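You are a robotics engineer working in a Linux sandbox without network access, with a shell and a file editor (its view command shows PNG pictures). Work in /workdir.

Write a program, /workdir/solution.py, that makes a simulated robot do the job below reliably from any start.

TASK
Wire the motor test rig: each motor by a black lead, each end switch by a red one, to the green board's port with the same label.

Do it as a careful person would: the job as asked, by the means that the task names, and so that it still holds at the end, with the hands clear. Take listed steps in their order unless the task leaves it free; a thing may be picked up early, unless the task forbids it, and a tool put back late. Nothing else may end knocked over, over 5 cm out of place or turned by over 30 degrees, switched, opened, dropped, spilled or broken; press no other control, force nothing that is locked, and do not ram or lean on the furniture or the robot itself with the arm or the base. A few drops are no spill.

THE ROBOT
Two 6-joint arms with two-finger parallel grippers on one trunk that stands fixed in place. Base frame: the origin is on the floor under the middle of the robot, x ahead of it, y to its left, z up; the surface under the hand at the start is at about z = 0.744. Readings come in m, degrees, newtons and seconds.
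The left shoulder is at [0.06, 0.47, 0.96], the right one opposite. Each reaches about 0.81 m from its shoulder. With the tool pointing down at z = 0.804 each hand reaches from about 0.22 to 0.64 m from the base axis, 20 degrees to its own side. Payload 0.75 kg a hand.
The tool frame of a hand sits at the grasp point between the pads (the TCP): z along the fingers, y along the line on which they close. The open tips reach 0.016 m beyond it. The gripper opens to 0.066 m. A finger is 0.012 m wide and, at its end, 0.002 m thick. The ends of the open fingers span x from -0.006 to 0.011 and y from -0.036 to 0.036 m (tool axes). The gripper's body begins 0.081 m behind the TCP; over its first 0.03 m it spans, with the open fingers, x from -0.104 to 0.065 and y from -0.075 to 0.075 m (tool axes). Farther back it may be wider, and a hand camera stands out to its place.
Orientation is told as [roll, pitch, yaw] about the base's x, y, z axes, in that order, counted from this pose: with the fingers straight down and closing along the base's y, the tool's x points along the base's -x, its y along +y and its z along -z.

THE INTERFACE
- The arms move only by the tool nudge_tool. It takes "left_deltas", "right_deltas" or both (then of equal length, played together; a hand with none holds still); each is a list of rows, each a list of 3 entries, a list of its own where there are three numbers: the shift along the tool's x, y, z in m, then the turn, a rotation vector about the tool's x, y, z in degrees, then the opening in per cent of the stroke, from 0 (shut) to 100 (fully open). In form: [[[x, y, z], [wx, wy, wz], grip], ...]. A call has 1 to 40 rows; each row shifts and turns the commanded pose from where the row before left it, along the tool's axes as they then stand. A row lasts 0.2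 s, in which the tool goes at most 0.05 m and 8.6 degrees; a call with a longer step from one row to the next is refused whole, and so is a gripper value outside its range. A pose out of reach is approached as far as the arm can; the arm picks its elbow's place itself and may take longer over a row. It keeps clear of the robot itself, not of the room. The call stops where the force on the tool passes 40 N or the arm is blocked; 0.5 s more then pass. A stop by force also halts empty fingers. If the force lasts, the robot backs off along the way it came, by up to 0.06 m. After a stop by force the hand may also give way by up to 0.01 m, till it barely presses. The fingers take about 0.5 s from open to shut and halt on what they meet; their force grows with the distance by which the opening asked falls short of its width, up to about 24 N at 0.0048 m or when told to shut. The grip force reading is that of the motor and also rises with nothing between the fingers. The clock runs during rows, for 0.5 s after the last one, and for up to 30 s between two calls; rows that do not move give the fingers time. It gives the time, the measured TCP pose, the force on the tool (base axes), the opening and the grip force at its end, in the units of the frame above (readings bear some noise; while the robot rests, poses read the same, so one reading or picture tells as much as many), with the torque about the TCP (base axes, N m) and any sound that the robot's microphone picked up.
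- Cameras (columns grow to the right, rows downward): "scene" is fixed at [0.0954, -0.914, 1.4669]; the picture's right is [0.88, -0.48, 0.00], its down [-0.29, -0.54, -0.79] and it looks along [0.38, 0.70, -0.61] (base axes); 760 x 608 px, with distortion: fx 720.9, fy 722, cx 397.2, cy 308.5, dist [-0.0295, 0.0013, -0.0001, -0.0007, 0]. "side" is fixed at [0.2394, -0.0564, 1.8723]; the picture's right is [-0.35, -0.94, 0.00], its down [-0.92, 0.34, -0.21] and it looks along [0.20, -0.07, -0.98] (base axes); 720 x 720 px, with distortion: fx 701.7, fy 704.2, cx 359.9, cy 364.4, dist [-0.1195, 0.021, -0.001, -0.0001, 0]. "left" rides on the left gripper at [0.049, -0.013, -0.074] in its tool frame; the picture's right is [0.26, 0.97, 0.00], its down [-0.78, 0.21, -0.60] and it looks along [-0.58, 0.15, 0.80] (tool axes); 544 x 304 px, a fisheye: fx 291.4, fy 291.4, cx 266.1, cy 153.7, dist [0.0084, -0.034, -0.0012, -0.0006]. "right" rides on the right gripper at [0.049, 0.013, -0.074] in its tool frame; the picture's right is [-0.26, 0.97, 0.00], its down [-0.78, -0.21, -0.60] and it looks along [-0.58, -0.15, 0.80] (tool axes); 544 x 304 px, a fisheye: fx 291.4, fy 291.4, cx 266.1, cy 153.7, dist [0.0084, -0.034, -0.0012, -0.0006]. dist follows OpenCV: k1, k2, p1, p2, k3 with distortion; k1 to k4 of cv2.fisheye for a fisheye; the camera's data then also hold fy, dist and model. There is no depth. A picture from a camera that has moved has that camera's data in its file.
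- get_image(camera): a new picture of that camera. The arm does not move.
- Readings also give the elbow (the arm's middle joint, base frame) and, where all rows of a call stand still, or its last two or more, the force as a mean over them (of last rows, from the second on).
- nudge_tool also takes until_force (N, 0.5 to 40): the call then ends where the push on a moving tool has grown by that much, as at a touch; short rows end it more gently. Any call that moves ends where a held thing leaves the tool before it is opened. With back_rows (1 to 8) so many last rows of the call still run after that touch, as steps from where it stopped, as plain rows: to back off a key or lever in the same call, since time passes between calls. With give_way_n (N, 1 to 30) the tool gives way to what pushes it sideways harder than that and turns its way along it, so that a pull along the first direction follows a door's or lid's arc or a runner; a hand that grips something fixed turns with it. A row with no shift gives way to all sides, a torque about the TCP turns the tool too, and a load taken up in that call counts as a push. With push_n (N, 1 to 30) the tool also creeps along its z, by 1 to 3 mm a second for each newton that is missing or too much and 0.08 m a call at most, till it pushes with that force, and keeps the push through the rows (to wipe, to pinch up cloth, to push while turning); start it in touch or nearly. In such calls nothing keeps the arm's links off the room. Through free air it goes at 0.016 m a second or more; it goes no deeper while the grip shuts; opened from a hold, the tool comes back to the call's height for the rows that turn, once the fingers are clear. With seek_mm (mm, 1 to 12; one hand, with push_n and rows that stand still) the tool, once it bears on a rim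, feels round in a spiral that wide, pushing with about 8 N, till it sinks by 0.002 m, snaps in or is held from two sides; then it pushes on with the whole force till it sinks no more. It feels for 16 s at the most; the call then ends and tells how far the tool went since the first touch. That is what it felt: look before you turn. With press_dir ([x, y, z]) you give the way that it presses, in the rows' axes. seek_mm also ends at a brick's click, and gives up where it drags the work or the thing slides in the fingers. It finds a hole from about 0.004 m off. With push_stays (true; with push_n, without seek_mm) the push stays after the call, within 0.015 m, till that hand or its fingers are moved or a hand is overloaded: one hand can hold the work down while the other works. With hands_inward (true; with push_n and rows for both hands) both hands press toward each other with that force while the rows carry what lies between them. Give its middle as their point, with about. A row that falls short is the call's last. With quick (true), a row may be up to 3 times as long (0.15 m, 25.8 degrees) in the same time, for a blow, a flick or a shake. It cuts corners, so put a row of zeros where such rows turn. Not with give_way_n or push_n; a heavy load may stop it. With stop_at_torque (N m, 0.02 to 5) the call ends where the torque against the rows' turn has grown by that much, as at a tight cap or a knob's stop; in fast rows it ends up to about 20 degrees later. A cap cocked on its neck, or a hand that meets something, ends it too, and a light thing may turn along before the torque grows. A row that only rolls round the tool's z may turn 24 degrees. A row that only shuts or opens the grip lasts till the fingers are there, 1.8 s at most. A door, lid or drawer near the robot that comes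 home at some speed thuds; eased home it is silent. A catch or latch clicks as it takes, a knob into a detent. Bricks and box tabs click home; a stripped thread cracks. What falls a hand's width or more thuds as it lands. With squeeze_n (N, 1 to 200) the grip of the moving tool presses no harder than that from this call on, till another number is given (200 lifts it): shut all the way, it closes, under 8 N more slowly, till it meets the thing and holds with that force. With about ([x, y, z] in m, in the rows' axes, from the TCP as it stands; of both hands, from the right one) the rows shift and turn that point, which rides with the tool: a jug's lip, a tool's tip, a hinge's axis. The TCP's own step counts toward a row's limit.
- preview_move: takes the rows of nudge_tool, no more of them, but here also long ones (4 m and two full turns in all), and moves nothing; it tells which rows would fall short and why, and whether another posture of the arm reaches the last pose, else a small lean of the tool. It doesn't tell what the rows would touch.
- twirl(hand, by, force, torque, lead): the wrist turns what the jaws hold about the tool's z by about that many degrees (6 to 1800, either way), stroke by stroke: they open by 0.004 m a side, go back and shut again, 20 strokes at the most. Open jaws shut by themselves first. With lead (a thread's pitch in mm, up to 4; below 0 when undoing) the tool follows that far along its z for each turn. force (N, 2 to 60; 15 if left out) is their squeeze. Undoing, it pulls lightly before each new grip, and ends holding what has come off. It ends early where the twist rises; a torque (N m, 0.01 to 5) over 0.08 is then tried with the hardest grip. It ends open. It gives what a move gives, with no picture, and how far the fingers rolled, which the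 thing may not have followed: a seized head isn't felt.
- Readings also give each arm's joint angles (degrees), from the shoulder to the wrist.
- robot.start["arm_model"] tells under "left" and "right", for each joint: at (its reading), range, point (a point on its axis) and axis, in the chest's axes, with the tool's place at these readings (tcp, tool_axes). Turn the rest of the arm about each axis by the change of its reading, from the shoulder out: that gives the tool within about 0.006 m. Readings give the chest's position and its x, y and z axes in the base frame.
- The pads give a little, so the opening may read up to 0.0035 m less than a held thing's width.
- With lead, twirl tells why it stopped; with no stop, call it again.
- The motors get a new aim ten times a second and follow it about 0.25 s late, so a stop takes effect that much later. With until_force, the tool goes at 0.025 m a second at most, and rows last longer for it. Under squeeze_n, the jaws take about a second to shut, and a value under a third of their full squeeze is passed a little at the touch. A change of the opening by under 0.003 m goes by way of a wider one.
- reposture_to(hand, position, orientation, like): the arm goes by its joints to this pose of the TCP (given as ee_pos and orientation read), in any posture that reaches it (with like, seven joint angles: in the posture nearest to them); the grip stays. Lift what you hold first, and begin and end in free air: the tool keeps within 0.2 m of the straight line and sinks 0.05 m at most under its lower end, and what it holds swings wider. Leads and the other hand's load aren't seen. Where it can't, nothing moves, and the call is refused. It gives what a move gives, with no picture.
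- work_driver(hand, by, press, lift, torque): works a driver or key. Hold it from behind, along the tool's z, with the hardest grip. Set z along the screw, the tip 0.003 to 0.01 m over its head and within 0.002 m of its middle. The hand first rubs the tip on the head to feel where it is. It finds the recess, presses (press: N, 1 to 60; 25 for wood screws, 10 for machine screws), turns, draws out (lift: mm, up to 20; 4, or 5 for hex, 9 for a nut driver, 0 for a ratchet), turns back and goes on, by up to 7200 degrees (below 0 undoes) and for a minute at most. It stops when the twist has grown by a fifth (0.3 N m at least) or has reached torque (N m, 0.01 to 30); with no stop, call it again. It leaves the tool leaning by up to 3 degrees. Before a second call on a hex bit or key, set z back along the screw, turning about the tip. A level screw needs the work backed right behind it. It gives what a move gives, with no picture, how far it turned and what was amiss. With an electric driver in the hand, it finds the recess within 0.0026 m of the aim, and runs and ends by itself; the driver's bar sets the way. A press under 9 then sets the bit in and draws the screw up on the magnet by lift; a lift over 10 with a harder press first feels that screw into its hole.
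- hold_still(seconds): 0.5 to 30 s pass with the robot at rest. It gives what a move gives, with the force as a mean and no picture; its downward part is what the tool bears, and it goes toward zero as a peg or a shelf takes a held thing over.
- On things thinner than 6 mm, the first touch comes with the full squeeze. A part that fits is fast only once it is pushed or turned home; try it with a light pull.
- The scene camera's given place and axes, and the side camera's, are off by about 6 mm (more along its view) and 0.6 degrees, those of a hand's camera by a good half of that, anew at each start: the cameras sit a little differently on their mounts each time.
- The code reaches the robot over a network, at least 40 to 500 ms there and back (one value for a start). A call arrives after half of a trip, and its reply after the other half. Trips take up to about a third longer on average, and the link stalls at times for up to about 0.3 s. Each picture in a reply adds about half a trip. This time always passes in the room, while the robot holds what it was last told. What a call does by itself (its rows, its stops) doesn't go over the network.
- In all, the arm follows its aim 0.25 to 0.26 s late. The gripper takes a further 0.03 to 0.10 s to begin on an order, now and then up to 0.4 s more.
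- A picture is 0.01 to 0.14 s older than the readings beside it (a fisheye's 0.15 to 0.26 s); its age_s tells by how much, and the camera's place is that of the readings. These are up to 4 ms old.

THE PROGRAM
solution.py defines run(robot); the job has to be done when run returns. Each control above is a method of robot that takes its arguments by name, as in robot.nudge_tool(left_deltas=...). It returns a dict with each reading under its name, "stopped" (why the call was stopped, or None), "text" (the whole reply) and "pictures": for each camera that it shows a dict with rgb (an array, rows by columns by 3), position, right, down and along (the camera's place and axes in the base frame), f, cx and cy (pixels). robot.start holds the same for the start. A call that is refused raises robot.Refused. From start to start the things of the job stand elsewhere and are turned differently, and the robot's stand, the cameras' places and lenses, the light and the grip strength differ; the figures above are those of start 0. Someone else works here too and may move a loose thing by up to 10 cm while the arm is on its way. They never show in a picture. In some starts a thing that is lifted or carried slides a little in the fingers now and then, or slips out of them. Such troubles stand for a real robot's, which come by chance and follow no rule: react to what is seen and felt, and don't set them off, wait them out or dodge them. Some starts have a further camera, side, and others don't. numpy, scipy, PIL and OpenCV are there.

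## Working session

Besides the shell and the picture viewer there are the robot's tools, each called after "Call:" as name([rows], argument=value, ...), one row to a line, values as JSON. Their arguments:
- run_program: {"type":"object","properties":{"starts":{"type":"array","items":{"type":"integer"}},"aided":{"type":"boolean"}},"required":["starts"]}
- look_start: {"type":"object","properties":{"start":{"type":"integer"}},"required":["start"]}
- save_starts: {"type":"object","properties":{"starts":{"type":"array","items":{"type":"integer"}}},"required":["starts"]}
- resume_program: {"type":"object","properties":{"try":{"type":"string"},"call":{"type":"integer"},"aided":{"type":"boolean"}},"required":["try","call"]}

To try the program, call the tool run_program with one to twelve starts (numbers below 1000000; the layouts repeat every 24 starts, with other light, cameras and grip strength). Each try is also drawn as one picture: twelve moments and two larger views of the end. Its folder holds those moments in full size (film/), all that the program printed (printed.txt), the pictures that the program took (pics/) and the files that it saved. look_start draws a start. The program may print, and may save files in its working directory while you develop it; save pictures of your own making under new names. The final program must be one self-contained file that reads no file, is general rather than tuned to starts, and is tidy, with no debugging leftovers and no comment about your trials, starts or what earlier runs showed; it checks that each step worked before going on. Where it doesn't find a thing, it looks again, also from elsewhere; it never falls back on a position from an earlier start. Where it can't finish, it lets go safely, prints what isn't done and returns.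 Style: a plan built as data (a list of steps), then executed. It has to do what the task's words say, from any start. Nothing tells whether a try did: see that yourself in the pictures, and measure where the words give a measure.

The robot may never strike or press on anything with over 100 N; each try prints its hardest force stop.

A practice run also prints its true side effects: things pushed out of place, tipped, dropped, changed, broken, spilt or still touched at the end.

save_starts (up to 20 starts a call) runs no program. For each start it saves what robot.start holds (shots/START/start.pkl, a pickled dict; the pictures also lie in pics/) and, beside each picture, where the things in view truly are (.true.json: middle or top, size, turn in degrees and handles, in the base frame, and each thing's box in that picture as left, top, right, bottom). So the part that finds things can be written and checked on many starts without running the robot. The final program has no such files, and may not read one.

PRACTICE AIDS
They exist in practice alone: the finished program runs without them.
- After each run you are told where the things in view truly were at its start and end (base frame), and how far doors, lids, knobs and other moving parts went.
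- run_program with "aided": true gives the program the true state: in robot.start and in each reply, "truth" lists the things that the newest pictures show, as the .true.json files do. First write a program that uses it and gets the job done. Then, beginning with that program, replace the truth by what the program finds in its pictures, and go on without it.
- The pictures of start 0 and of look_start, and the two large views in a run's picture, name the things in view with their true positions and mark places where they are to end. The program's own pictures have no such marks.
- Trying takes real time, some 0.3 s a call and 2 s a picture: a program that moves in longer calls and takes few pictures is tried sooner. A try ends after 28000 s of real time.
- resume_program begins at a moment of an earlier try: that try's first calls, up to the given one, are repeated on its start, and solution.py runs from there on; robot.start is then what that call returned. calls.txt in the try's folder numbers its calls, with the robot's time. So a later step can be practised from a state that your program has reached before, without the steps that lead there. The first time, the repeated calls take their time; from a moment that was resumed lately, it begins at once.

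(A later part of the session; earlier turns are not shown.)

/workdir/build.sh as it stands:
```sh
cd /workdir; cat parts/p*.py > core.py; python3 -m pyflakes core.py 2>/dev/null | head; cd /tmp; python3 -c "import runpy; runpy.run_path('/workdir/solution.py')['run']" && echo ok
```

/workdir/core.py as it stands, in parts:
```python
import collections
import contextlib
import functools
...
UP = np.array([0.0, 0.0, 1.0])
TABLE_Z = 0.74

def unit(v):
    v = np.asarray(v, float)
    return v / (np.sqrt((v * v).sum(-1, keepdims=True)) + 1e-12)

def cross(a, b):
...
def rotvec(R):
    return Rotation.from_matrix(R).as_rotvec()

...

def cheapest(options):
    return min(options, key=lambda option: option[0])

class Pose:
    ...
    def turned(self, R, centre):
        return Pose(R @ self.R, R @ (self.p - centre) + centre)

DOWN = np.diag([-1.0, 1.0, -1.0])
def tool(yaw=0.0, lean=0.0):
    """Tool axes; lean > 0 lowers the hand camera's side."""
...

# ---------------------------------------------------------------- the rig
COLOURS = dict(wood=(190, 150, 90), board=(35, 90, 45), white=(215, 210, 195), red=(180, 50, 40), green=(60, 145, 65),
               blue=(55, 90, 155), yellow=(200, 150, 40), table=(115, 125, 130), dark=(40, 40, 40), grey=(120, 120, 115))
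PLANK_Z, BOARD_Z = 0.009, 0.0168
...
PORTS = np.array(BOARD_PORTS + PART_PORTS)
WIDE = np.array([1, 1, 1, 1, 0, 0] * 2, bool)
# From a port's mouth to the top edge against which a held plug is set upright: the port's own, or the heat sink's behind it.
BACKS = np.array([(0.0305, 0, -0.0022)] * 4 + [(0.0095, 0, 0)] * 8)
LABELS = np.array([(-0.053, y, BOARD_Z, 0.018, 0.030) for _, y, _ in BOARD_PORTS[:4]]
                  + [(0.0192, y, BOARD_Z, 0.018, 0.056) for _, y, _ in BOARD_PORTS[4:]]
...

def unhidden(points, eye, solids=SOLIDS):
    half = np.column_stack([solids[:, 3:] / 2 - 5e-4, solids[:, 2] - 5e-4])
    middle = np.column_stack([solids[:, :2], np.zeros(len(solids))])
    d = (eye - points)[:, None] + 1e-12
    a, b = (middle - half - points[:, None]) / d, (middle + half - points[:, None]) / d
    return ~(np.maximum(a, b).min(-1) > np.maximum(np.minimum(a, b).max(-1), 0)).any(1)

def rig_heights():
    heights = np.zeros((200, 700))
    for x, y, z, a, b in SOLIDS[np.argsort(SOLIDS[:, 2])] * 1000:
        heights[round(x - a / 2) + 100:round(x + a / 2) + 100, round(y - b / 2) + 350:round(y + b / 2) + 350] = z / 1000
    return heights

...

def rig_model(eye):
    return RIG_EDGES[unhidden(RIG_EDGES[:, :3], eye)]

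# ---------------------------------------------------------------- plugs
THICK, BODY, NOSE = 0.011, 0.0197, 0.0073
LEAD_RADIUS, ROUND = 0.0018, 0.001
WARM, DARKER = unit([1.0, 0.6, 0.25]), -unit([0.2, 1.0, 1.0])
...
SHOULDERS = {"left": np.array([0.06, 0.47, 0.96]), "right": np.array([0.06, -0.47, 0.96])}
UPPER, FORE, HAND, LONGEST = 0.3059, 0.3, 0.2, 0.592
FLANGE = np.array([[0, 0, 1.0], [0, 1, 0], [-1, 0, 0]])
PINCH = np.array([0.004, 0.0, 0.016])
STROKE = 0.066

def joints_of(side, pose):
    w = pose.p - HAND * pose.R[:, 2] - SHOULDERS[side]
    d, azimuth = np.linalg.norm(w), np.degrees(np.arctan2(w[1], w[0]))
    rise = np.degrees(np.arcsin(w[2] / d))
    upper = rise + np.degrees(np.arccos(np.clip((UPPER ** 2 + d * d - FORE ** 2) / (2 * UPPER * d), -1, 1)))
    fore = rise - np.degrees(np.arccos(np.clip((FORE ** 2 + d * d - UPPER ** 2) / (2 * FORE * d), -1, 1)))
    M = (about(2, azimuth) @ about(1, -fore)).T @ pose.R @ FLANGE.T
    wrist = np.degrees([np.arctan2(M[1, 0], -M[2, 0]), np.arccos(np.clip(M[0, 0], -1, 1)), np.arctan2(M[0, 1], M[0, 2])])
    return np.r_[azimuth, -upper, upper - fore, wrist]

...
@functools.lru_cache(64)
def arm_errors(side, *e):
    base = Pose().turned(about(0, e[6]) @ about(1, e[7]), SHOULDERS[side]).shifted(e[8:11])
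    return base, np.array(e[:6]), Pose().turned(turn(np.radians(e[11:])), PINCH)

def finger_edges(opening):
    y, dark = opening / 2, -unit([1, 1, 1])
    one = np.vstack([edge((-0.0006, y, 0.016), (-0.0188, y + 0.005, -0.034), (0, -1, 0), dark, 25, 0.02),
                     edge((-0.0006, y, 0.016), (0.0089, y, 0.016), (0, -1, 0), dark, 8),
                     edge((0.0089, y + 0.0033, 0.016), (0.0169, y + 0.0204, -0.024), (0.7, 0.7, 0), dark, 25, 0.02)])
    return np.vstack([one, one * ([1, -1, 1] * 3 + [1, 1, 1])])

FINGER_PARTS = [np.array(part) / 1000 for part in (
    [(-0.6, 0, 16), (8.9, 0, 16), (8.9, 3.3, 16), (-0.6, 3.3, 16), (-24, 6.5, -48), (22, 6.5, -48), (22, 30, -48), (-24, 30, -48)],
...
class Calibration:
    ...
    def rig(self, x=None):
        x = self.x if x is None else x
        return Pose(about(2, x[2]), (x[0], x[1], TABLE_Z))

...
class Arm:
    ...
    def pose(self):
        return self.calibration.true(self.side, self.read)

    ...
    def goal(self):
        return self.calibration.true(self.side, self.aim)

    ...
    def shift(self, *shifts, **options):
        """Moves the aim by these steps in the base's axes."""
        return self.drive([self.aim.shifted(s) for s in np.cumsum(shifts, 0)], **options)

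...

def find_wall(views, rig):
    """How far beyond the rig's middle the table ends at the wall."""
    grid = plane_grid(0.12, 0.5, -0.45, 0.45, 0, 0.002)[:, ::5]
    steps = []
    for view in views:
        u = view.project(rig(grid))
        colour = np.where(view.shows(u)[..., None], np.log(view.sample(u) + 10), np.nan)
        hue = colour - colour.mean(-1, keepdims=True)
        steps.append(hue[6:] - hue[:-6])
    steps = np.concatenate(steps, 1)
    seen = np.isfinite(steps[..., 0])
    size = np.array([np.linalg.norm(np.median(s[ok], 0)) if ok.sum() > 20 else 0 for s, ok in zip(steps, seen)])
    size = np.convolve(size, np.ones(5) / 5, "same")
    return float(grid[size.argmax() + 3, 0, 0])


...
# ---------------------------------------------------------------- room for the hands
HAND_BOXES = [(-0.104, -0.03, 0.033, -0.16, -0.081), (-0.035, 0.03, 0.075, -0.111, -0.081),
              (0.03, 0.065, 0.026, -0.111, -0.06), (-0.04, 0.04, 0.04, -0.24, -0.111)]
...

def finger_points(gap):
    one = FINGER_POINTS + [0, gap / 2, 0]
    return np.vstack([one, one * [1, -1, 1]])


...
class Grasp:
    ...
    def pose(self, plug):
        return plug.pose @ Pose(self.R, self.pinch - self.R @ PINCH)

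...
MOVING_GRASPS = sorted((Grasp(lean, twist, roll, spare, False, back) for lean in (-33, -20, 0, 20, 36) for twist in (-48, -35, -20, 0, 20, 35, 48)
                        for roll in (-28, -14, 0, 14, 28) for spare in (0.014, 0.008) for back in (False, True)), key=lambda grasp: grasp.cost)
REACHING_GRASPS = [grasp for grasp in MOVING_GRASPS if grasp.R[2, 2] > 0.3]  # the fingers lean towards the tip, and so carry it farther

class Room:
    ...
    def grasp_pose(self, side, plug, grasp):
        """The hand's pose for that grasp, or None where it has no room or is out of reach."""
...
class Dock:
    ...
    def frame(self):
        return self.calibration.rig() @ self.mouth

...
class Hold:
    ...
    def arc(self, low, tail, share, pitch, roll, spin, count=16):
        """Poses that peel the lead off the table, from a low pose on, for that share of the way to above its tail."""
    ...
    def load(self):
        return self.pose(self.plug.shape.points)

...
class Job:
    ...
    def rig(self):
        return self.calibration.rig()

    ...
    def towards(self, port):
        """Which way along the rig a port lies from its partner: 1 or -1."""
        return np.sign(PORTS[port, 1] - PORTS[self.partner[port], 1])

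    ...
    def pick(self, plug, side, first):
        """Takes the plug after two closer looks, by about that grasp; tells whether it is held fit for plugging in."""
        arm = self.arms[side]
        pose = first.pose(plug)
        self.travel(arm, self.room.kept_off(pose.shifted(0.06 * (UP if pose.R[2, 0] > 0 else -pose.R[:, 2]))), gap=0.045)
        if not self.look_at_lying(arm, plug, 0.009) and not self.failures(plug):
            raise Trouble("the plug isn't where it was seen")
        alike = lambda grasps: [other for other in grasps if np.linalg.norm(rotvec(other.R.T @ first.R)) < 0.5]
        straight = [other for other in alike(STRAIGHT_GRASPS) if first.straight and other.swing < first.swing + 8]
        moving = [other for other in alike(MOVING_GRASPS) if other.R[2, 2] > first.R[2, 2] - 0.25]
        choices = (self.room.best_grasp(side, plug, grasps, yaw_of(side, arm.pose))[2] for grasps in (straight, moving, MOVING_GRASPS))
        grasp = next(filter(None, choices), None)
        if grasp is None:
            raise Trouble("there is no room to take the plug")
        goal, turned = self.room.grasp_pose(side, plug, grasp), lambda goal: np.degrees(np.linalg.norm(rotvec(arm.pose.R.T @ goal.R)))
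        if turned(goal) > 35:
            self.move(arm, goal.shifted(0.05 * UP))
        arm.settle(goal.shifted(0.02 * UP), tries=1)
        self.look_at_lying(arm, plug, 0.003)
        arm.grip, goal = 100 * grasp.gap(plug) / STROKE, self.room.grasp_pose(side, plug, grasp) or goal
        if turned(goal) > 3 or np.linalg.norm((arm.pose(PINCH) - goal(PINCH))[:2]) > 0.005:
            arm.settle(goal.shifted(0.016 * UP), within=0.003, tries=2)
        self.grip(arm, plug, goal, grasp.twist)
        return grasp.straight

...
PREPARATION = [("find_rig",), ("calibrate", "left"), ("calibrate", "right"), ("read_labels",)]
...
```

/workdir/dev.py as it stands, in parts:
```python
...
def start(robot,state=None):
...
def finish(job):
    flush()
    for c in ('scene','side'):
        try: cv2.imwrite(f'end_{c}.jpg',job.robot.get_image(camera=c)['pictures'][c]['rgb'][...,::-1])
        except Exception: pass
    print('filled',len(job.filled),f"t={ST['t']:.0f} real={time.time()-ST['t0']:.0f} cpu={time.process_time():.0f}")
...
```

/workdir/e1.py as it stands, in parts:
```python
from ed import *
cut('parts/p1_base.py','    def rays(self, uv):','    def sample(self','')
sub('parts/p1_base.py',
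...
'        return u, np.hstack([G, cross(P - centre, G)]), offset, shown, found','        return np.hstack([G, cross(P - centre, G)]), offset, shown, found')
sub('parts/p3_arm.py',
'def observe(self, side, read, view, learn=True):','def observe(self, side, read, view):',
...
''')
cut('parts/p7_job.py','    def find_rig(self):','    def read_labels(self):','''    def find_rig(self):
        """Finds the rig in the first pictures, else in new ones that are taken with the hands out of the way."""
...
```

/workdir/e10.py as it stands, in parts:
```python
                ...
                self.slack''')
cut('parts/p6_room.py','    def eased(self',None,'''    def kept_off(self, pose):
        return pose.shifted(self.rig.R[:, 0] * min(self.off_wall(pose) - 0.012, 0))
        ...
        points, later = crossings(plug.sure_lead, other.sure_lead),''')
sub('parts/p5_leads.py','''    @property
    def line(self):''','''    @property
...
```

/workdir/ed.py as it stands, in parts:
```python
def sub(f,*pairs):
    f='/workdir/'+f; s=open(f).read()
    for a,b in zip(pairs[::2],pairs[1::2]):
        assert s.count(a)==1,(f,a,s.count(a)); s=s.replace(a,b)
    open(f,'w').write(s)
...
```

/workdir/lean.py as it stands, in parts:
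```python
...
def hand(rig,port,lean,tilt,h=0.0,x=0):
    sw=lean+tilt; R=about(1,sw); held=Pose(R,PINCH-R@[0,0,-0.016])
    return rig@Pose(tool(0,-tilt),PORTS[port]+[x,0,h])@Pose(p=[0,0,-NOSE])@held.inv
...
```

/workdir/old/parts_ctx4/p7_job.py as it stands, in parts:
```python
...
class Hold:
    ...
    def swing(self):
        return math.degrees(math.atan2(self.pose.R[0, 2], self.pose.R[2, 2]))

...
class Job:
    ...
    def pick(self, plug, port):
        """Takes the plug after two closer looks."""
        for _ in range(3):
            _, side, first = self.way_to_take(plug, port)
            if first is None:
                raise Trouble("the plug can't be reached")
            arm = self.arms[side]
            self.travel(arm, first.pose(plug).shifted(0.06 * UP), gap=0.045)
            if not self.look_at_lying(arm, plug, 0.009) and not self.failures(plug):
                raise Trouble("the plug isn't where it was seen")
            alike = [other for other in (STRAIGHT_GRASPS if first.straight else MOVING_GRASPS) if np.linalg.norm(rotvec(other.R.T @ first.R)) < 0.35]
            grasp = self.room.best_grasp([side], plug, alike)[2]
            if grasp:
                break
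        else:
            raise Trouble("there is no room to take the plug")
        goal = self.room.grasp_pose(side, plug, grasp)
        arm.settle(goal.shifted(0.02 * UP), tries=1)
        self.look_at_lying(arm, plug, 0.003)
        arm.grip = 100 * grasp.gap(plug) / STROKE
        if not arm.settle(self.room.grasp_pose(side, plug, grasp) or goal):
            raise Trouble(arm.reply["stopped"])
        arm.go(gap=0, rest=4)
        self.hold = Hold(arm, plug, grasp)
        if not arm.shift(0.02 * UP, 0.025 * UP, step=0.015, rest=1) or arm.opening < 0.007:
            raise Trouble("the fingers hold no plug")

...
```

```bash
cd /workdir && cat > e2.py <<'EOF'
import ast,glob
from ed import *
D={
'about':"The rotation about the x, y or z axis (0, 1 or 2).",
'wrapped':"The angle, brought between -180 and 180.",
'cheapest':"The option whose first item, its cost, is least.",
'View':"A picture with its camera's pose and lens; blocked marks the pixels that tell nothing of the room.",
'View.project':"The pixels at which points show.",
'View.sample':"The picture's colours, or another image's values, at these pixels.",
'Fit.measure':"How each edge point would move in the picture with the pose, and how far off it is found.",
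'edge':"Points along an edge, each as a row of place, tangent, outward direction and change of colour.",
'outline':"The edges of a level rectangle of one colour on another.",
'unhidden':"Which of these points of the rig's frame can be seen from the eye.",
'rig_heights':"A height map of the rig with cells of a millimetre.",
'rig_model':"The rig's edges that can be seen from the eye.",
'PlugShape.edges':"The outlines of body and nose, the creases between the faces, and the first bit of the lead.",
'joints_of':"The six joint angles that bring the hand to a pose.",
'pose_of':"The hand's pose at these joint angles.",
'stretch':"How far the wrist is from the shoulder.",
'arm_errors':"An arm's errors as the pose of its base, the offsets of its joints and the turn of its hand.",
'finger_edges':"The edges of the fingers that the hand's camera sees, in the tool's frame.",
'Calibration.true':"Where a hand truly is when the motors tell this pose.",
'Calibration.joints':"The angles that the motors tell when the hand truly is at this pose.",
'Arm.note':"Keeps the readings of a reply, and adds its sounds to those heard before.",
'Arm.aim_for':"The aim at which the sagging arm comes to rest at about these joint angles.",
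'Arm.drive':"Moves through these aims and rests for so many rows; gap is the fingers' opening from now on.",
'Arm.go':"Moves through these true poses, to within some millimetres.",
'Plug.meets':"Whether a lead passes over or under the plug's body.",
'Survey.best_views':"The one or two pictures that show a point best.",
'finger_points':"Points on both fingers at that opening, in the tool's frame.",
'Room.off_wall':"How far the hand is from the wall.",
'Room.fits':"Whether the hand's body keeps clear of the wall, the rig and the platform.",
'Room.takes':"Whether the arm reaches the pose and the hand has room there, also among the wiring.",
'Room.kept_off':"The pose, moved away from the wall where it is too near.",
'held_at':"The pose, in the tool's frame, of a plug that is pinched that far behind its shoulder.",
'swung':"A held plug's pose after it has turned between the fingers to that swing.",
'Hold.check':"Makes sure, by the fingers' opening, that the plug is still between them.",
'Job':"The robot, what it knows of the table, and the steps that a plan can name.",
'Job.arches':"The pairs of ports that are wired.",
'Job.travel':"Moves an arm over the table, with the other one parked.",
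'Job.look_closely':"A picture of a point from close by, or None where neither hand gets there.",
'Job.read_labels':"Finds which port of the board belongs to which motor and switch.",
'Job.look_at_lying':"Looks again where a loose plug lies; tells whether it is still there.",
'Job.let_go':"Opens the fingers and draws them back in that direction.",
'Job.clear_hands':"Takes both hands up and to the sides.",
'run':"Wires the rig, and prints what isn't done if it can't finish.",
}
for f in sorted(glob.glob('parts/p*.py')):
    L=open(f).read().split('\n'); ins=[]
    def walk(n,p=''):
        for c in n.body:
            if isinstance(c,(ast.FunctionDef,ast.ClassDef)):
                if p+c.name in D and not ast.get_docstring(c): ins.append((c.lineno,' '*(c.col_offset+4)+'"""'+D.pop(p+c.name)+'"""'))
                if isinstance(c,ast.ClassDef): walk(c,c.name+'.')
    walk(ast.parse('\n'.join(L)))
    for i,s in sorted(ins,reverse=True): L.insert(i,s)
    open(f,'w').write('\n'.join(L))
print(D)
sub('parts/p1_base.py','import collections\n','''"""Wires the motor test rig: each motor by a black lead, each end switch by a red one, to its port on the board.

The hands' cameras find the rig, its labels and the loose leads, and the rig in their pictures shows where the soft
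arms truly are. The ports face up while the plugs lie flat, so each plug is taken by its sides, swung upright between
the eased fingers against an edge behind its port, and pushed in till it snaps. A lead that lies under another, or out
of reach, is first laid elsewhere. The plan (PREPARATION and wiring_plan) stands at the end of this file.

Lengths are in metres and angles in degrees, unless said otherwise.
"""
import collections
''',
'TABLE_Z = 0.74\n','TABLE_Z = 0.74\nDOWN = np.diag([-1.0, 1.0, -1.0])  # the tool\'s axes with the fingers straight down\n\n\n# ---------------------------------------------------------------- geometry\n',
'DOWN = np.diag([-1.0, 1.0, -1.0])\ndef','def')
sub('parts/p2_models.py','# ---------------------------------------------------------------- the rig\n',
"# ---------------------------------------------------------------- the rig\n# Its frame has the origin on the table under the plank's middle, x towards the wall and y along the plank.\n",
'WIDE = np.array([1, 1, 1, 1, 0, 0] * 2, bool)\n',"WIDE = np.array([1, 1, 1, 1, 0, 0] * 2, bool)  # the motors' ports and theirs on the board, for the black leads\n",
'LABELS = np.array(',"# The label beside each port: middle x, middle y, z, size x, size y.\nLABELS = np.array(",
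'# From a port\'s mouth to the top edge against which a held plug is set upright: the port\'s own, or the heat sink\'s behind it.','# From a port\'s mouth to the edge against which a held plug is set upright: the port\'s own, or the heat sink\'s.',
'THICK, BODY, NOSE = 0.011, 0.0197, 0.0073\n',"THICK, BODY, NOSE = 0.011, 0.0197, 0.0073  # a plug's thickness, and the lengths of its body and its nose\n")
sub('parts/p3_arm.py',
'UPPER, FORE, HAND, LONGEST = 0.3059, 0.3, 0.2, 0.592\n',"UPPER, FORE, HAND = 0.3059, 0.3, 0.2  # from the shoulder to the elbow, on to the wrist, and on to the TCP\nLONGEST = 0.592  # from the shoulder to the wrist\n",
'PINCH = np.array([0.004, 0.0, 0.016])\n',"PINCH = np.array([0.004, 0.0, 0.016])  # the middle of the fingertips, in the tool's frame\n",
'FINGER_PARTS = [np',"# The corners of the convex parts of one shut finger, in millimetres.\nFINGER_PARTS = [np")
sub('parts/p5_leads.py','def find_wall(','# ---------------------------------------------------------------- the loose leads\ndef find_wall(')
sub('parts/p6_room.py','HAND_BOXES = [(',"# Boxes round the hand's body, in the tool's frame: from x, to x, half the width, from z, to z.\nHAND_BOXES = [(",
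'REACHING_GRASPS = [grasp for grasp in MOVING_GRASPS if grasp.R[2, 2] > 0.3]  # the fingers lean towards the tip, and so carry it farther',
"# In these the fingers lean towards the plug's tip, and so carry it farther.\nREACHING_GRASPS = [grasp for grasp in MOVING_GRASPS if grasp.R[2, 2] > 0.3]")
EOF
python3 e2.py; cat > fmt.py <<'EOF'
"""blank lines + wrapping; AST must stay the same"""
import ast,glob,io,tokenize,re,sys
W=120
def blanks(src):
    L=src.split('\n'); want={}
    def top(n):
        i=min([n.lineno]+[d.lineno for d in getattr(n,'decorator_list',[])])-1
        j=i
        while j>0 and (L[j-1].strip().startswith('#') or not L[j-1].strip()):
            j-=1
            if L[j].strip(): i=j
        return i
    isdef=lambda n:isinstance(n,(ast.FunctionDef,ast.ClassDef))
    def walk(n,k):
        for a,b in zip(n.body,n.body[1:]):
            if isdef(a) or isdef(b):
                if not(isinstance(n,ast.FunctionDef) and a is n.body[0] and ast.get_docstring(n)): want[top(b)]=k
        for c in n.body:
            if isdef(c): walk(c,1)
    walk(ast.parse(src),2); out=[]
    for i,l in enumerate(L):
        if i in want:
            while out and not out[-1].strip(): out.pop()
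            out+=['']*want[i]
        if not l.strip() and out and out[-1].startswith('# ----'): continue
        out.append(l.rstrip())
    return '\n'.join(out).strip('\n')+'\n'
PRI={'for':0,'if':1,'else':1,'or':2,'and':3,',':1.5,'+':5,'-':5,'&':4,'<':4,'>':4,'*':7,'/':7,'@':7,'%':5,'in':8}
def wrap_once(src,skip):
    L=src.split('\n'); toks=list(tokenize.generate_tokens(io.StringIO(src).readline))
    for n,l in enumerate(L):
        if len(l)<=W or l in skip: continue
        stack,c=[],[]; infor=[]
        for p,t in zip(toks,toks[1:]):
            if p.string in '([{' and p.type==tokenize.OP: stack.append(p.end[1])
            if p.string in ')]}' and p.type==tokenize.OP: stack.pop()
            if p.string in('for','lambda') and p.type==tokenize.NAME: infor.append(p.string)
            if infor and (p.string,infor[-1]) in (('in','for'),(':','lambda')): infor.pop()
            if t.start[0]>n+1: break
            if t.start[0]==n+1==p.end[0] and stack and t.start[1]>p.end[1] and not infor:
                pri=PRI[','] if p.string==',' else PRI.get(t.string) if l[t.end[1]:t.end[1]+1]==' ' else None
                a,b=l[:t.start[1]].rstrip(),' '*stack[-1]+l[t.start[1]:]
                if pri is not None and len(a)<=W: c.append((len(stack)*6+pri+(len(b)>W)*4-len(a)/100+max(stack[-1]-60,0)/2+(len(b.strip())<10)*4,a,b))
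        if c and min(c)[0]<21:
            _,a,b=min(c); L[n:n+1]=[a,b]; return '\n'.join(L)
        skip.add(l)
for f in sorted(glob.glob('/workdir/parts/p*.py')):
    old=src=open(f).read(); src=blanks(src); skip=set()
    while (new:=wrap_once(src,skip)): src=new
    assert ast.dump(ast.parse(src))==ast.dump(ast.parse(old))
    open(f,'w').write(src+('' if 'p7' in f else '\n\n'))
    for i,l in enumerate(src.split('\n')):
        if len(l)>W: print(f[15:17],i+1,l)
EOF
sh build.sh; cp core.py old/core_prefmt.py; python3 fmt.py
```

```text
{}
ok
p2 173     """The best fit of a plug, begun from the first and from the most promising of these poses, each at its best shift."""
p3 45     """By how much the joints trail their aims after turning forwards and backwards; it grows with the weight they bear."""
p3 276         """Brings the hand through the goals to the last, aiming each joint past them by its friction, which it learns in free air."""
p7 7 # Ways to turn a plug while its lead is lifted: cost, pitch, roll and spin. A lead that hangs from a dipping plug keeps a kink.
p7 48     for a plug that is held on its edge. It comes down through a high and a low point, on the near side of any wiring."""
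p7 98         """The hand's poses that lay the plug down flat at a spot, cheapest first; on its edge, it is toppled, best to that side."""
p7 352         """What speaks against taking this plug: goes that have failed there, or a half-wired lead that passes over it."""
p7 397         """How badly a plug that is laid here serves for the other arm to take the lead over, if only that one reaches the port."""
p7 429         can't be taken so, the one or the other is first laid elsewhere; the last item is the lead to lay it clear of."""
p7 460         """Straight places for a held lead, cheapest first: the cost, the spots for its tail and its held end, and the lift.
p7 521                                             grasp), lambda goal: np.degrees(np.linalg.norm(rotvec(arm.pose.R.T @ goal.R)))
p7 580         """Hooks the plug's tip that deep behind an edge and draws the eased fingers over it, so that the plug swings between them.
p7 612         """Steps the upright plug down into the slot, anew where it lands on the rim, and pushes; tells whether it has snapped."""
p7 669         """Takes a plug out of its port again, to lay its lead out afresh; tail is the plug at the other end, if known."""
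p7 678             plug.mate, plug.lead = tail, tail.lead[::-1] if tail else self.rig([(0.16, PORTS[port, 1] - 0.15 * self.towards(port), 0)])
p7 694         """The cost and the poses of the best arc up from a low pose; with a heading, the tail hangs so as to land flat along it."""
p7 717         """Where to lay the held lead: the tail's spot, the hand's last pose, and the way there if it is lifted on an arc."""
```

```bash
cd /workdir && cat > e3.py <<'EOF'
from ed import *
sub('parts/p2_models.py','begun from the first and from the most promising of these poses, each at its best shift.','begun from the first and the most promising of these poses, each at its best shift.')
sub('parts/p3_arm.py','By how much the joints trail their aims after turning forwards and backwards; it grows with the weight they bear.','How far the joints trail their aims after turning forwards and backwards; it grows with their load.',
'Brings the hand through the goals to the last, aiming each joint past them by its friction, which it learns in free air."""','Brings the hand through the goals and closely to the last.\n\n        Each joint is aimed past them by its friction, which is learnt while the hand moves in free air."""')
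sub('parts/p7_job.py','pitch, roll and spin. A lead that','pitch, roll and spin.\n# A lead that',
'It comes down through a high and a low point, on the near side of any wiring.','It comes down through a high and a low point, before any wiring.',
'cheapest first; on its edge, it is toppled, best to that side.','cheapest first.\n\n        A plug that is held on its edge is toppled, best to the given side.',
'goes that have failed there, or a half-wired lead that passes over it.','failed goes there, or a half-wired lead that passes over it.',
'How badly a plug that is laid here serves for the other arm to take the lead over, if only that one reaches the port.','How badly a plug that is laid here serves the other arm, if only that one reaches the port.',
"the one or the other is first laid elsewhere; the last item is the lead to lay it clear of.","the one or the other is first laid elsewhere; the last item is the lead to keep clear of.",
'the cost, the spots for its tail and its held end, and the lift.','the cost, the spots for its two ends, and the lift.',
"Hooks the plug's tip that deep behind an edge and draws the eased fingers over it, so that the plug swings between them.","Hooks the plug's tip that deep behind an edge and draws the eased fingers over it, which swings the plug.",
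"Steps the upright plug down into the slot, anew where it lands on the rim, and pushes; tells whether it has snapped.","Steps the upright plug into the slot, anew where it lands on the rim, and pushes; tells if it has snapped.",
"to lay its lead out afresh; tail is the plug at the other end, if known.","to lay its lead out afresh; tail is its other plug, if known.",
"The cost and the poses of the best arc up from a low pose; with a heading, the tail hangs so as to land flat along it.","The cost and the poses of the best arc up from a low pose.\n\n        With a heading, the tail hangs so as to land flat along it.",
"the hand's last pose, and the way there if it is lifted on an arc.","the hand's last pose, and the way there if it is an arc.",
'''            plug.mate, plug.lead = tail, tail.lead[::-1] if tail else self.rig([(0.16, PORTS[port, 1] - 0.15 * self.towards(port), 0)])
''','''            guess = self.rig([(0.16, PORTS[port, 1] - 0.15 * self.towards(port), 0)])
            plug.mate, plug.lead = tail, tail.lead[::-1] if tail else guess
''',
'''        goal, turned = self.room.grasp_pose(side, plug,
                                            grasp), lambda goal: np.degrees(np.linalg.norm(rotvec(arm.pose.R.T @ goal.R)))
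        if turned(goal) > 35:''','''        goal = self.room.grasp_pose(side, plug, grasp)
        if turn_between(arm.pose, goal) > 35:''',
'if turned(goal) > 3 or','if turn_between(arm.pose, goal) > 3 or',
'np.linalg.norm(rotvec(other.R.T @ first.R)) < 0.5]','turn_between(other, first) < 28.65]')
sub('parts/p1_base.py','def cheapest(','def turn_between(a, b):\n    """The angle between the axes of two poses."""\n    return np.degrees(np.linalg.norm(rotvec(a.R.T @ b.R)))\n\n\ndef cheapest(')
EOF
python3 e3.py; python3 fmt.py; sh build.sh; diff -B old/core_prefmt.py core.py | grep '^>' | grep -v '^> *$' | cut -c3- | head -250; wc core.py
```

```text
ok
def turn_between(a, b):
    """The angle between the axes of two poses."""
    return np.degrees(np.linalg.norm(rotvec(a.R.T @ b.R)))
               blue=(55, 90, 155), yellow=(200, 150, 40), table=(115, 125, 130), dark=(40, 40, 40),
               grey=(120, 120, 115))
PART_PORTS = [(-0.0191, y, 0.0618)
              for y in (0.285, 0.215, -0.215, -0.285)] + [(-0.025, y, 0.0258) for y in (0.142, -0.142)]
                  + [box for _, y, _ in PART_PORTS[:4]
                     for box in ((-0.009, y, 0.051, 0.044, 0.043), (0.014, y, 0.056, 0.004, 0.05),
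                                 (0.027, y, 0.038, 0.024, 0.015))]
    parts = [outline(0, 0, PLANK_Z, 0.1588, 0.6586, "wood", "table", (16, 70)),
             outline(0, 0, BOARD_Z, 0.135, 0.1898, "board", "wood", (16, 24))]
    return HEIGHTS[np.clip(points[..., 0] * 1000 + 100, 0, 199).astype(int),
                   np.clip(points[..., 1] * 1000 + 350, 0, 699).astype(int)]
        self.top = np.array([(self.thick / 2, y, z) for y in np.linspace(-0.4, 0.4, 4) * self.width
                             for z in np.linspace(-0.018, -0.002, 5)])
        return self.edges(*unit(np.round(eye / distance / step))
                          * math.exp(round(math.log(distance) / (4 * step)) * 4 * step))
        body, nose = [V[cv2.convexHull((1000 * flat(V)).astype(np.float32), returnPoints=False)[:, 0]]
                      for V in (self.body, self.nose)]
                out.append(edge(corner - along, corner + along, np.eye(3)[i], np.zeros(3),
                                int(self.half[k] / 0.0007), 0.08))
    """The best fit of a plug, begun from the first and the most promising of these poses, each at its best shift."""
    return seek_plug(view, shape.shaded, [view.tool @ guess for guess in [likely] + guesses], shifts, covariance,
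                     (3, 2, 2), doubt)
        guesses = [guess.turned(about(2, a), middle).shifted((model.thick - shape.thick) / 2 * UP)
                   for a in np.array([0, -1, -0.5, 0.5, 1]) * within * 1300]
        fits.append((seek_plug(view, model, guesses, shifts, spread([0.0015, 0.002, 0.002], [6, 5, 5], guess.R),
                               (6, 4, 3, 2, 2)), doubt))
        guesses = [guess.turned(guess.R @ about(1, a) @ about(2, b) @ guess.R.T,
                                middle).shifted(0.00015 * max(abs(a), abs(b)) * UP)
        fits += [(seek_plug(view, model, guesses, shifts, spread(0.003, 10), (8, 6, 4, 3, 2, 2)), 0.04)
                 for model in (shape, other)]
    wrist = np.degrees([np.arctan2(M[1, 0], -M[2, 0]), np.arccos(np.clip(M[0, 0], -1, 1)),
                        np.arctan2(M[0, 1], M[0, 2])])
    """How far the joints trail their aims after turning forwards and backwards; it grows with their load."""
    sag, friction = levers * [0, -2.9, -1.9, 0, 0,
                              0], levers * [0, 1.48, 1.15, 0, 0, 0] + [0.27, 0.14, 0.14, 0.15, 0.12, 0.2]
    [(-0.6, 0, 16), (8.9, 0, 16), (8.9, 3.3, 16), (-0.6, 3.3, 16), (-24, 6.5, -48), (22, 6.5, -48), (22, 30, -48),
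     (-24, 30, -48)],
        guesses = [np.zeros(6)] + (list(np.random.default_rng(0).normal(size=(12, 6)) @ np.linalg.cholesky(S).T)
                                   if unsure else [])
            fit = Fit([view], rig_model, rig, S, (20, 14, 10, 8, 5, 3, 2, 2) if unsure
                      else (8, 6, 4, 3, 2, 2), centre, guess)
        u, _, v = np.linalg.svd(np.array([[-0.2553 * s, -0.777, -0.5755], [0.9669, -0.205 * s, -0.152 * s],
                                          [0, -0.595, 0.8036]]))
                excess = max(max(np.degrees(np.linalg.norm(rotvec(s.R))) / sweep, np.linalg.norm(s.p) / 0.048)
                             for s in steps)
        """Brings the hand through the goals and closely to the last.
        Each joint is aimed past them by its friction, which is learnt while the hand moves in free air."""
            dark, ruddy = (around - green) / (around
                                              + 20), np.clip(((red - green) / (red + green + 10) - 0.1) / 0.08, 0, 1)
                if plug.score > 0.64 and all(np.linalg.norm(plug.middle - other.middle) > 0.0115
                                             for other in self.plugs):
                white = np.maximum(white,
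                                   cv2.morphologyEx(ratio.astype(np.float32), cv2.MORPH_OPEN,
                                                    cv2.getStructuringElement(cv2.MORPH_ELLIPSE, (5, 5))))
        shares = [view.shows(view.project(point + 0.014 * star)).mean() - np.linalg.norm(point - view.pose.p)
                  for view in self.views]
        tails = spot + 0.005 * UP - np.arange(0.015, 0.034,
                                              0.002)[:, None] * np.array([lying(h)[:, 2] for h in headings])[:, None]
            leads = [i for i in np.argsort(-signs)
                     if signs[i] > -0.6 and signs[i] >= max(signs[i - 1], signs[(i + 1) % 36])]
            fit = Fit(views, shape, pose, spread([0.001, 0.002, 0.002], [10, 3, 3], pose.R), (3, 2, 2),
                      pose([0, 0, -0.008]))
            stubs = [fit.pose([(-0.1 * s, bend * s, -BODY - s) for s in np.arange(0.004, 0.021, 0.002)])
                     for bend in np.arange(-0.3, 0.31, 0.1)]
            plugs.append(Plug(fit.pose, shape, fit.score + 0.08 * stub - 0.03 * shape.on_edge
                              - 2 * max(0.78 - top.min() / top.max(), 0)))
            turned = unit(heads[:, None] + bends[:, :1] * sides[:, None]
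                          + bends[:, 1:] * cross(sides, heads)[:, None]).reshape(-1, 3)
                short = np.maximum(np.linalg.norm(points - PORTS[port] - (BODY + 0.035) * UP, axis=1) - 0.9 * left
                                   - 0.015, 0) / 0.003
            ways, heads, scores = np.concatenate([ways[parent[keep]], points[keep, None]],
                                                 1), turned[keep], gained[keep]
                closed = scores - np.linalg.norm(miss / [0.004, 0.002, 0.003],
                                                 axis=1) - 10 * (1 - heads @ other.pose.R[:, 2])
HAND_POINTS = np.array([(x, y, z) for x0, x1, half, z0, z1 in HAND_BOXES
                        for z in np.linspace(z0, z1, 9 if x0 > 0 else 2)
FINGER_POINTS = np.vstack([FINGER_PARTS[0][:4] * (1 - s) + FINGER_PARTS[0][4:] * s
                           for s in (0, 0.05, 0.1, 0.17, 0.25, 0.35, 0.5, 0.7, 1)]
        self.cost = abs(roll) / 8 + (0.014 - spare) * 150 + (abs(lean + 27) / 14 + abs(twist) / 7 if straight
                                                             else abs(lean) / 40 + abs(twist) / 20)
STRAIGHT_GRASPS = sorted((Grasp(lean, twist, roll, spare, True) for lean in (-35, -31, -27, -22, -16, -9, -2)
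                          for twist in (-20, -10, 0, 10, 20)
PLAIN_GRASPS = [Grasp(lean, 0, roll, 0.014, True)
                for lean, roll in ((-27, 0), (-27, 10), (-27, -10), (-12, 0), (-12, 10), (-12, -10))]
MOVING_GRASPS = sorted((Grasp(lean, twist, roll, spare, False, back) for lean in (-33, -20, 0, 20, 36)
                        for twist in (-48, -35, -20, 0, 20, 35, 48)
                        for roll in (-28, -14, 0, 14, 28) for spare in (0.014, 0.008) for back in (False, True)),
                       key=lambda grasp: grasp.cost)
            soft = np.maximum(soft,
                              ((x < 0.11) & (y < 0.14) & (grid[..., 0] > -0.07)) * np.float32(PORTS[port, 2] + 0.07))
        grow = lambda heights, cells: cv2.dilate(heights,
                                                 cv2.getStructuringElement(cv2.MORPH_ELLIPSE, (2 * cells + 1,) * 2))
        return self.off_wall(pose) > 0.007 and self.clearance(pose(HAND_POINTS),
                                                              self.far) > 0.004 and off_platform(pose)
        return [np.vstack([np.zeros((0, 3))] + part)
                for part in ([plug.pose(np.vstack([plug.shape.top, plug.shape.nose])) for plug in plugs], leads)]
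            outside = np.max([-depth, -0.0006 - 0.36 * depth - x, x - 0.0089 - 0.2 * depth,
                              np.abs(y) - gap / 2 - 0.0033 - 0.43 * depth], 0)
                cost = grasp.cost + self.crowding(pose, grasp.gap(plug),
                                                  loose) + 200 * max(0.015 - self.off_wall(pose), 0)
        count = int(max(np.linalg.norm(goal.p - start.p) / 0.025, roll / 7.5,
                        angle(start.R[:, 2], goal.R[:, 2]) / 7.5)) + 1
            pose = pose.shifted((max(h - 0.012 * max(abs(i - j) - 1, 0) for j, h in enumerate(heights)) - pose.p[2])
                                * UP)
                pose = pose.shifted(max(stretch(arm.side, pose) - LONGEST, 0) * inward
                                    + 0.008 * UP * (q[4] < 12 or abs(q[3]) > 75))
# Ways to turn a plug while its lead is lifted: cost, pitch, roll and spin.
# A lead that hangs from a dipping plug keeps a kink.
    for a plug that is held on its edge. It comes down through a high and a low point, before any wiring."""
        self.high, self.low = np.array([(-0.04, 0, 0.1), (-0.04, 0, 0.035)] if roofed
                                       else [(-0.015, 0, 0.05), (-0.015, 0, 0.03)]) @ self.mouth.R
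        leans = [lean for lean in range(10, self.most_lean + 1, 2)
                 if all(takes(tip, lean, held) for tip in (self.high, self.low))]
        """The hand's poses that lay the plug down flat at a spot, cheapest first.
        A plug that is held on its edge is toppled, best to the given side."""
                options.append((rolls[roll] + abs(pitch) / 20 + drop / 0.004,
                                pose.shifted((TABLE_Z + 0.0008 + drop - lowest) * UP)))
        poses = (self.rig @ Pose(tool(0, min(130 * back - 10, 0)), [x - back, y, z])
                 for back in np.arange(0, 0.2, 0.01))
        views, tethers = [], {other: -self.towards(other)
                              for other in self.filled if self.partner[other] not in self.filled}
                survey.pair(wide, {other: way for other, way in tethers.items() if WIDE[other] == wide},
                            self.bystanders)
        return max((i + 1 for i, lane in enumerate(self.laid) if gaps_between(plug.lead, lane).mean() < 0.02),
                   default=0)
        signs = [sign * (-0.7 if survey.covered(end) else 0.7) for sign, a, b in ((1, plug, other), (-1, other, plug))
                 for end in b.ends if end.meets(a.sure_lead)]
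        points, later = crossings(plug.sure_lead,
                                  other.sure_lead), np.sign(self.freshness(other) - self.freshness(plug))
        roofed = any(port not in link and self.filled.intersection(link) and spans(link, PORTS[port, 1], 0.03)
                     for link in self.links)
                leans = side not in options and min((dock.leans(side, held_at(70), spare)
                                                     for dock in self.docks(port, on_edge)), key=len)
        """What speaks against taking this plug: failed goes there, or a half-wired lead that passes over it."""
        return 3 * self.failures(plug) + 12 * any(gaps_between(lead, plug.middle[None]).min() < 0.022
                                                  for lead in tethers)
            for price, grasps in [(0,
                                   MOVING_GRASPS)] if side in self.pluggers(port) else [(6, REACHING_GRASPS),
                                                                                        (9, MOVING_GRASPS)]:
                works = self.room.grasp_pose(side, ghost,
                                             grasp) and abs(yaw_of(side, pose) - self.unwinding_yaw(ghost, port)) < 180
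        """How badly a plug that is laid here serves the other arm, if only that one reaches the port."""
        return min((4 + max(np.linalg.norm((spot - SHOULDERS[side])[:2]) - 0.64, 0) / 0.01
                    for side in self.pluggers(port)), default=np.inf)
        part, board = min(links,
                          key=lambda link: abs(y - 0.9 * PORTS[link[0], 1]) + len(self.filled.intersection(link)))
        return min(np.nansum([abs(y - 1.6 * PORTS[list(link), 1].mean()) for y, link in zip(order, links)])
                   for order in itertools.permutations(ys, len(links)))
        cost = max(REACH[WIDE[port]] - 0.04 - np.linalg.norm(gap),
                   0) / 0.015 + max(gap[1] * self.towards(port) + 0.06, 0) / 0.015
        can't be taken so, the one or the other is first laid elsewhere; the last item is the lead to keep clear of."""
        detours = [self.detour([other for other in leads if other is not lead],
                               [other for other in links if other != link])
                best = cheapest([best,
                                 (cost + effort + self.tail_cost(port, plug.middle, plug.lead[-1]), plug, port, side,
                                  grasp, None)])
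        """Straight places for a held lead, cheapest first: the cost, the spots for its two ends, and the lift.
        free = np.array([[(a, y, 0), (b, y + way * math.sqrt(span ** 2 - (b - a) ** 2), 0)]
                         for a, b, y, way in itertools.product(xs, xs, ys, (1, -1))])
        turns = np.array([angle(spot - origin, self.hold.arm.pose(PINCH) * [1, 1, 0] - origin * [1, 1, 0])
                          for spot in lanes[:, 1]])
                costs += np.clip(1.5 - gaps[:, [0, 1, 2, 3, -5, -4, -3, -2, -1]].min(1) / 0.03, 0,
                                 1) * 5 / len(other.ends)
        away = np.min([np.linalg.norm((ends[:, 0] - SHOULDERS[side])[:, :2], axis=1)
                       for side in self.pluggers(port) or SIDES], 0)
        self.travel(arm, self.room.kept_off(pose.shifted(0.06 * (UP if pose.R[2, 0] > 0 else -pose.R[:, 2]))),
                    gap=0.045)
        alike = lambda grasps: [other for other in grasps if turn_between(other, first) < 28.65]
        choices = (self.room.best_grasp(side, plug, grasps, yaw_of(side, arm.pose))[2]
                   for grasps in (straight, moving, MOVING_GRASPS))
        goal = self.room.grasp_pose(side, plug, grasp)
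        if turn_between(arm.pose, goal) > 35:
        if turn_between(arm.pose, goal) > 3 or np.linalg.norm((arm.pose(PINCH) - goal(PINCH))[:2]) > 0.005:
        plug.shape = min((SHAPES[plug.wide, on_edge] for on_edge in (False, True)),
                         key=lambda shape: abs(arm.opening + 0.001 - shape.width))
        """Hooks the plug's tip that deep behind an edge and draws the eased fingers over it, which swings the plug.
        """Steps the upright plug into the slot, anew where it lands on the rim, and pushes; tells if it has snapped."""
            if np.abs(tip()[:2]).max() < within and arm.settle(over(-0.005), tries=1, step=0.002,
                                                               free=False) and tip()[2] < -0.0023:
        self.hold.arm.go(*(dock.hand_at(tip, lean, self.hold.pose) for tip in (dock.low, dock.high)),
                         step=0.025, rest=1)
        """Takes a plug out of its port again, to lay its lead out afresh; tail is its other plug, if known."""
            guess = self.rig([(0.16, PORTS[port, 1] - 0.15 * self.towards(port), 0)])
            plug.mate, plug.lead = tail, tail.lead[::-1] if tail else guess
                     if self.room.takes(side, pose) and (yaw is None or abs(yaw_of(side, pose) - yaw) < 180)),
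                    (np.inf, None))
        """The cost and the poses of the best arc up from a low pose.
        With a heading, the tail hangs so as to land flat along it."""
        across = down and [drawn_in(arm.side, self.room.kept_off(pose), 0.58)
                           for pose in arm.between(up[-1], down[-1], 16)]
        """Where to lay the held lead: the tail's spot, the hand's last pose, and the way there if it is an arc."""
        origin, ups, topple = plug.mate.pose([0, 0,
                                              NOSE]) if plug.mate else plug.lead[-1], {}, (-1) ** len(self.shunned)
            effort, goal = self.laying(spot, heading,
                                       topple) if np.linalg.norm(spot - SHOULDERS[arm.side]) < 0.76 else (np.inf, None)
            options += [(cost + abs(off) / 25, spot, chord + off, 1 if chord > 0 else -1)
                        for off in range(-45, 46, 15) if 0.115 < x < self.wall - 0.04]
            effort, goal = self.laying(spot, heading, topple,
                                       yaw_of(arm.side, hold.taken) + wrapped(heading - hold.heading))
    ports = [board for _, board in red] + [switch
                                           for switch, _ in red[::-1]] + [port for link in black for port in link]
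  2221  15461 121383 core.py
```

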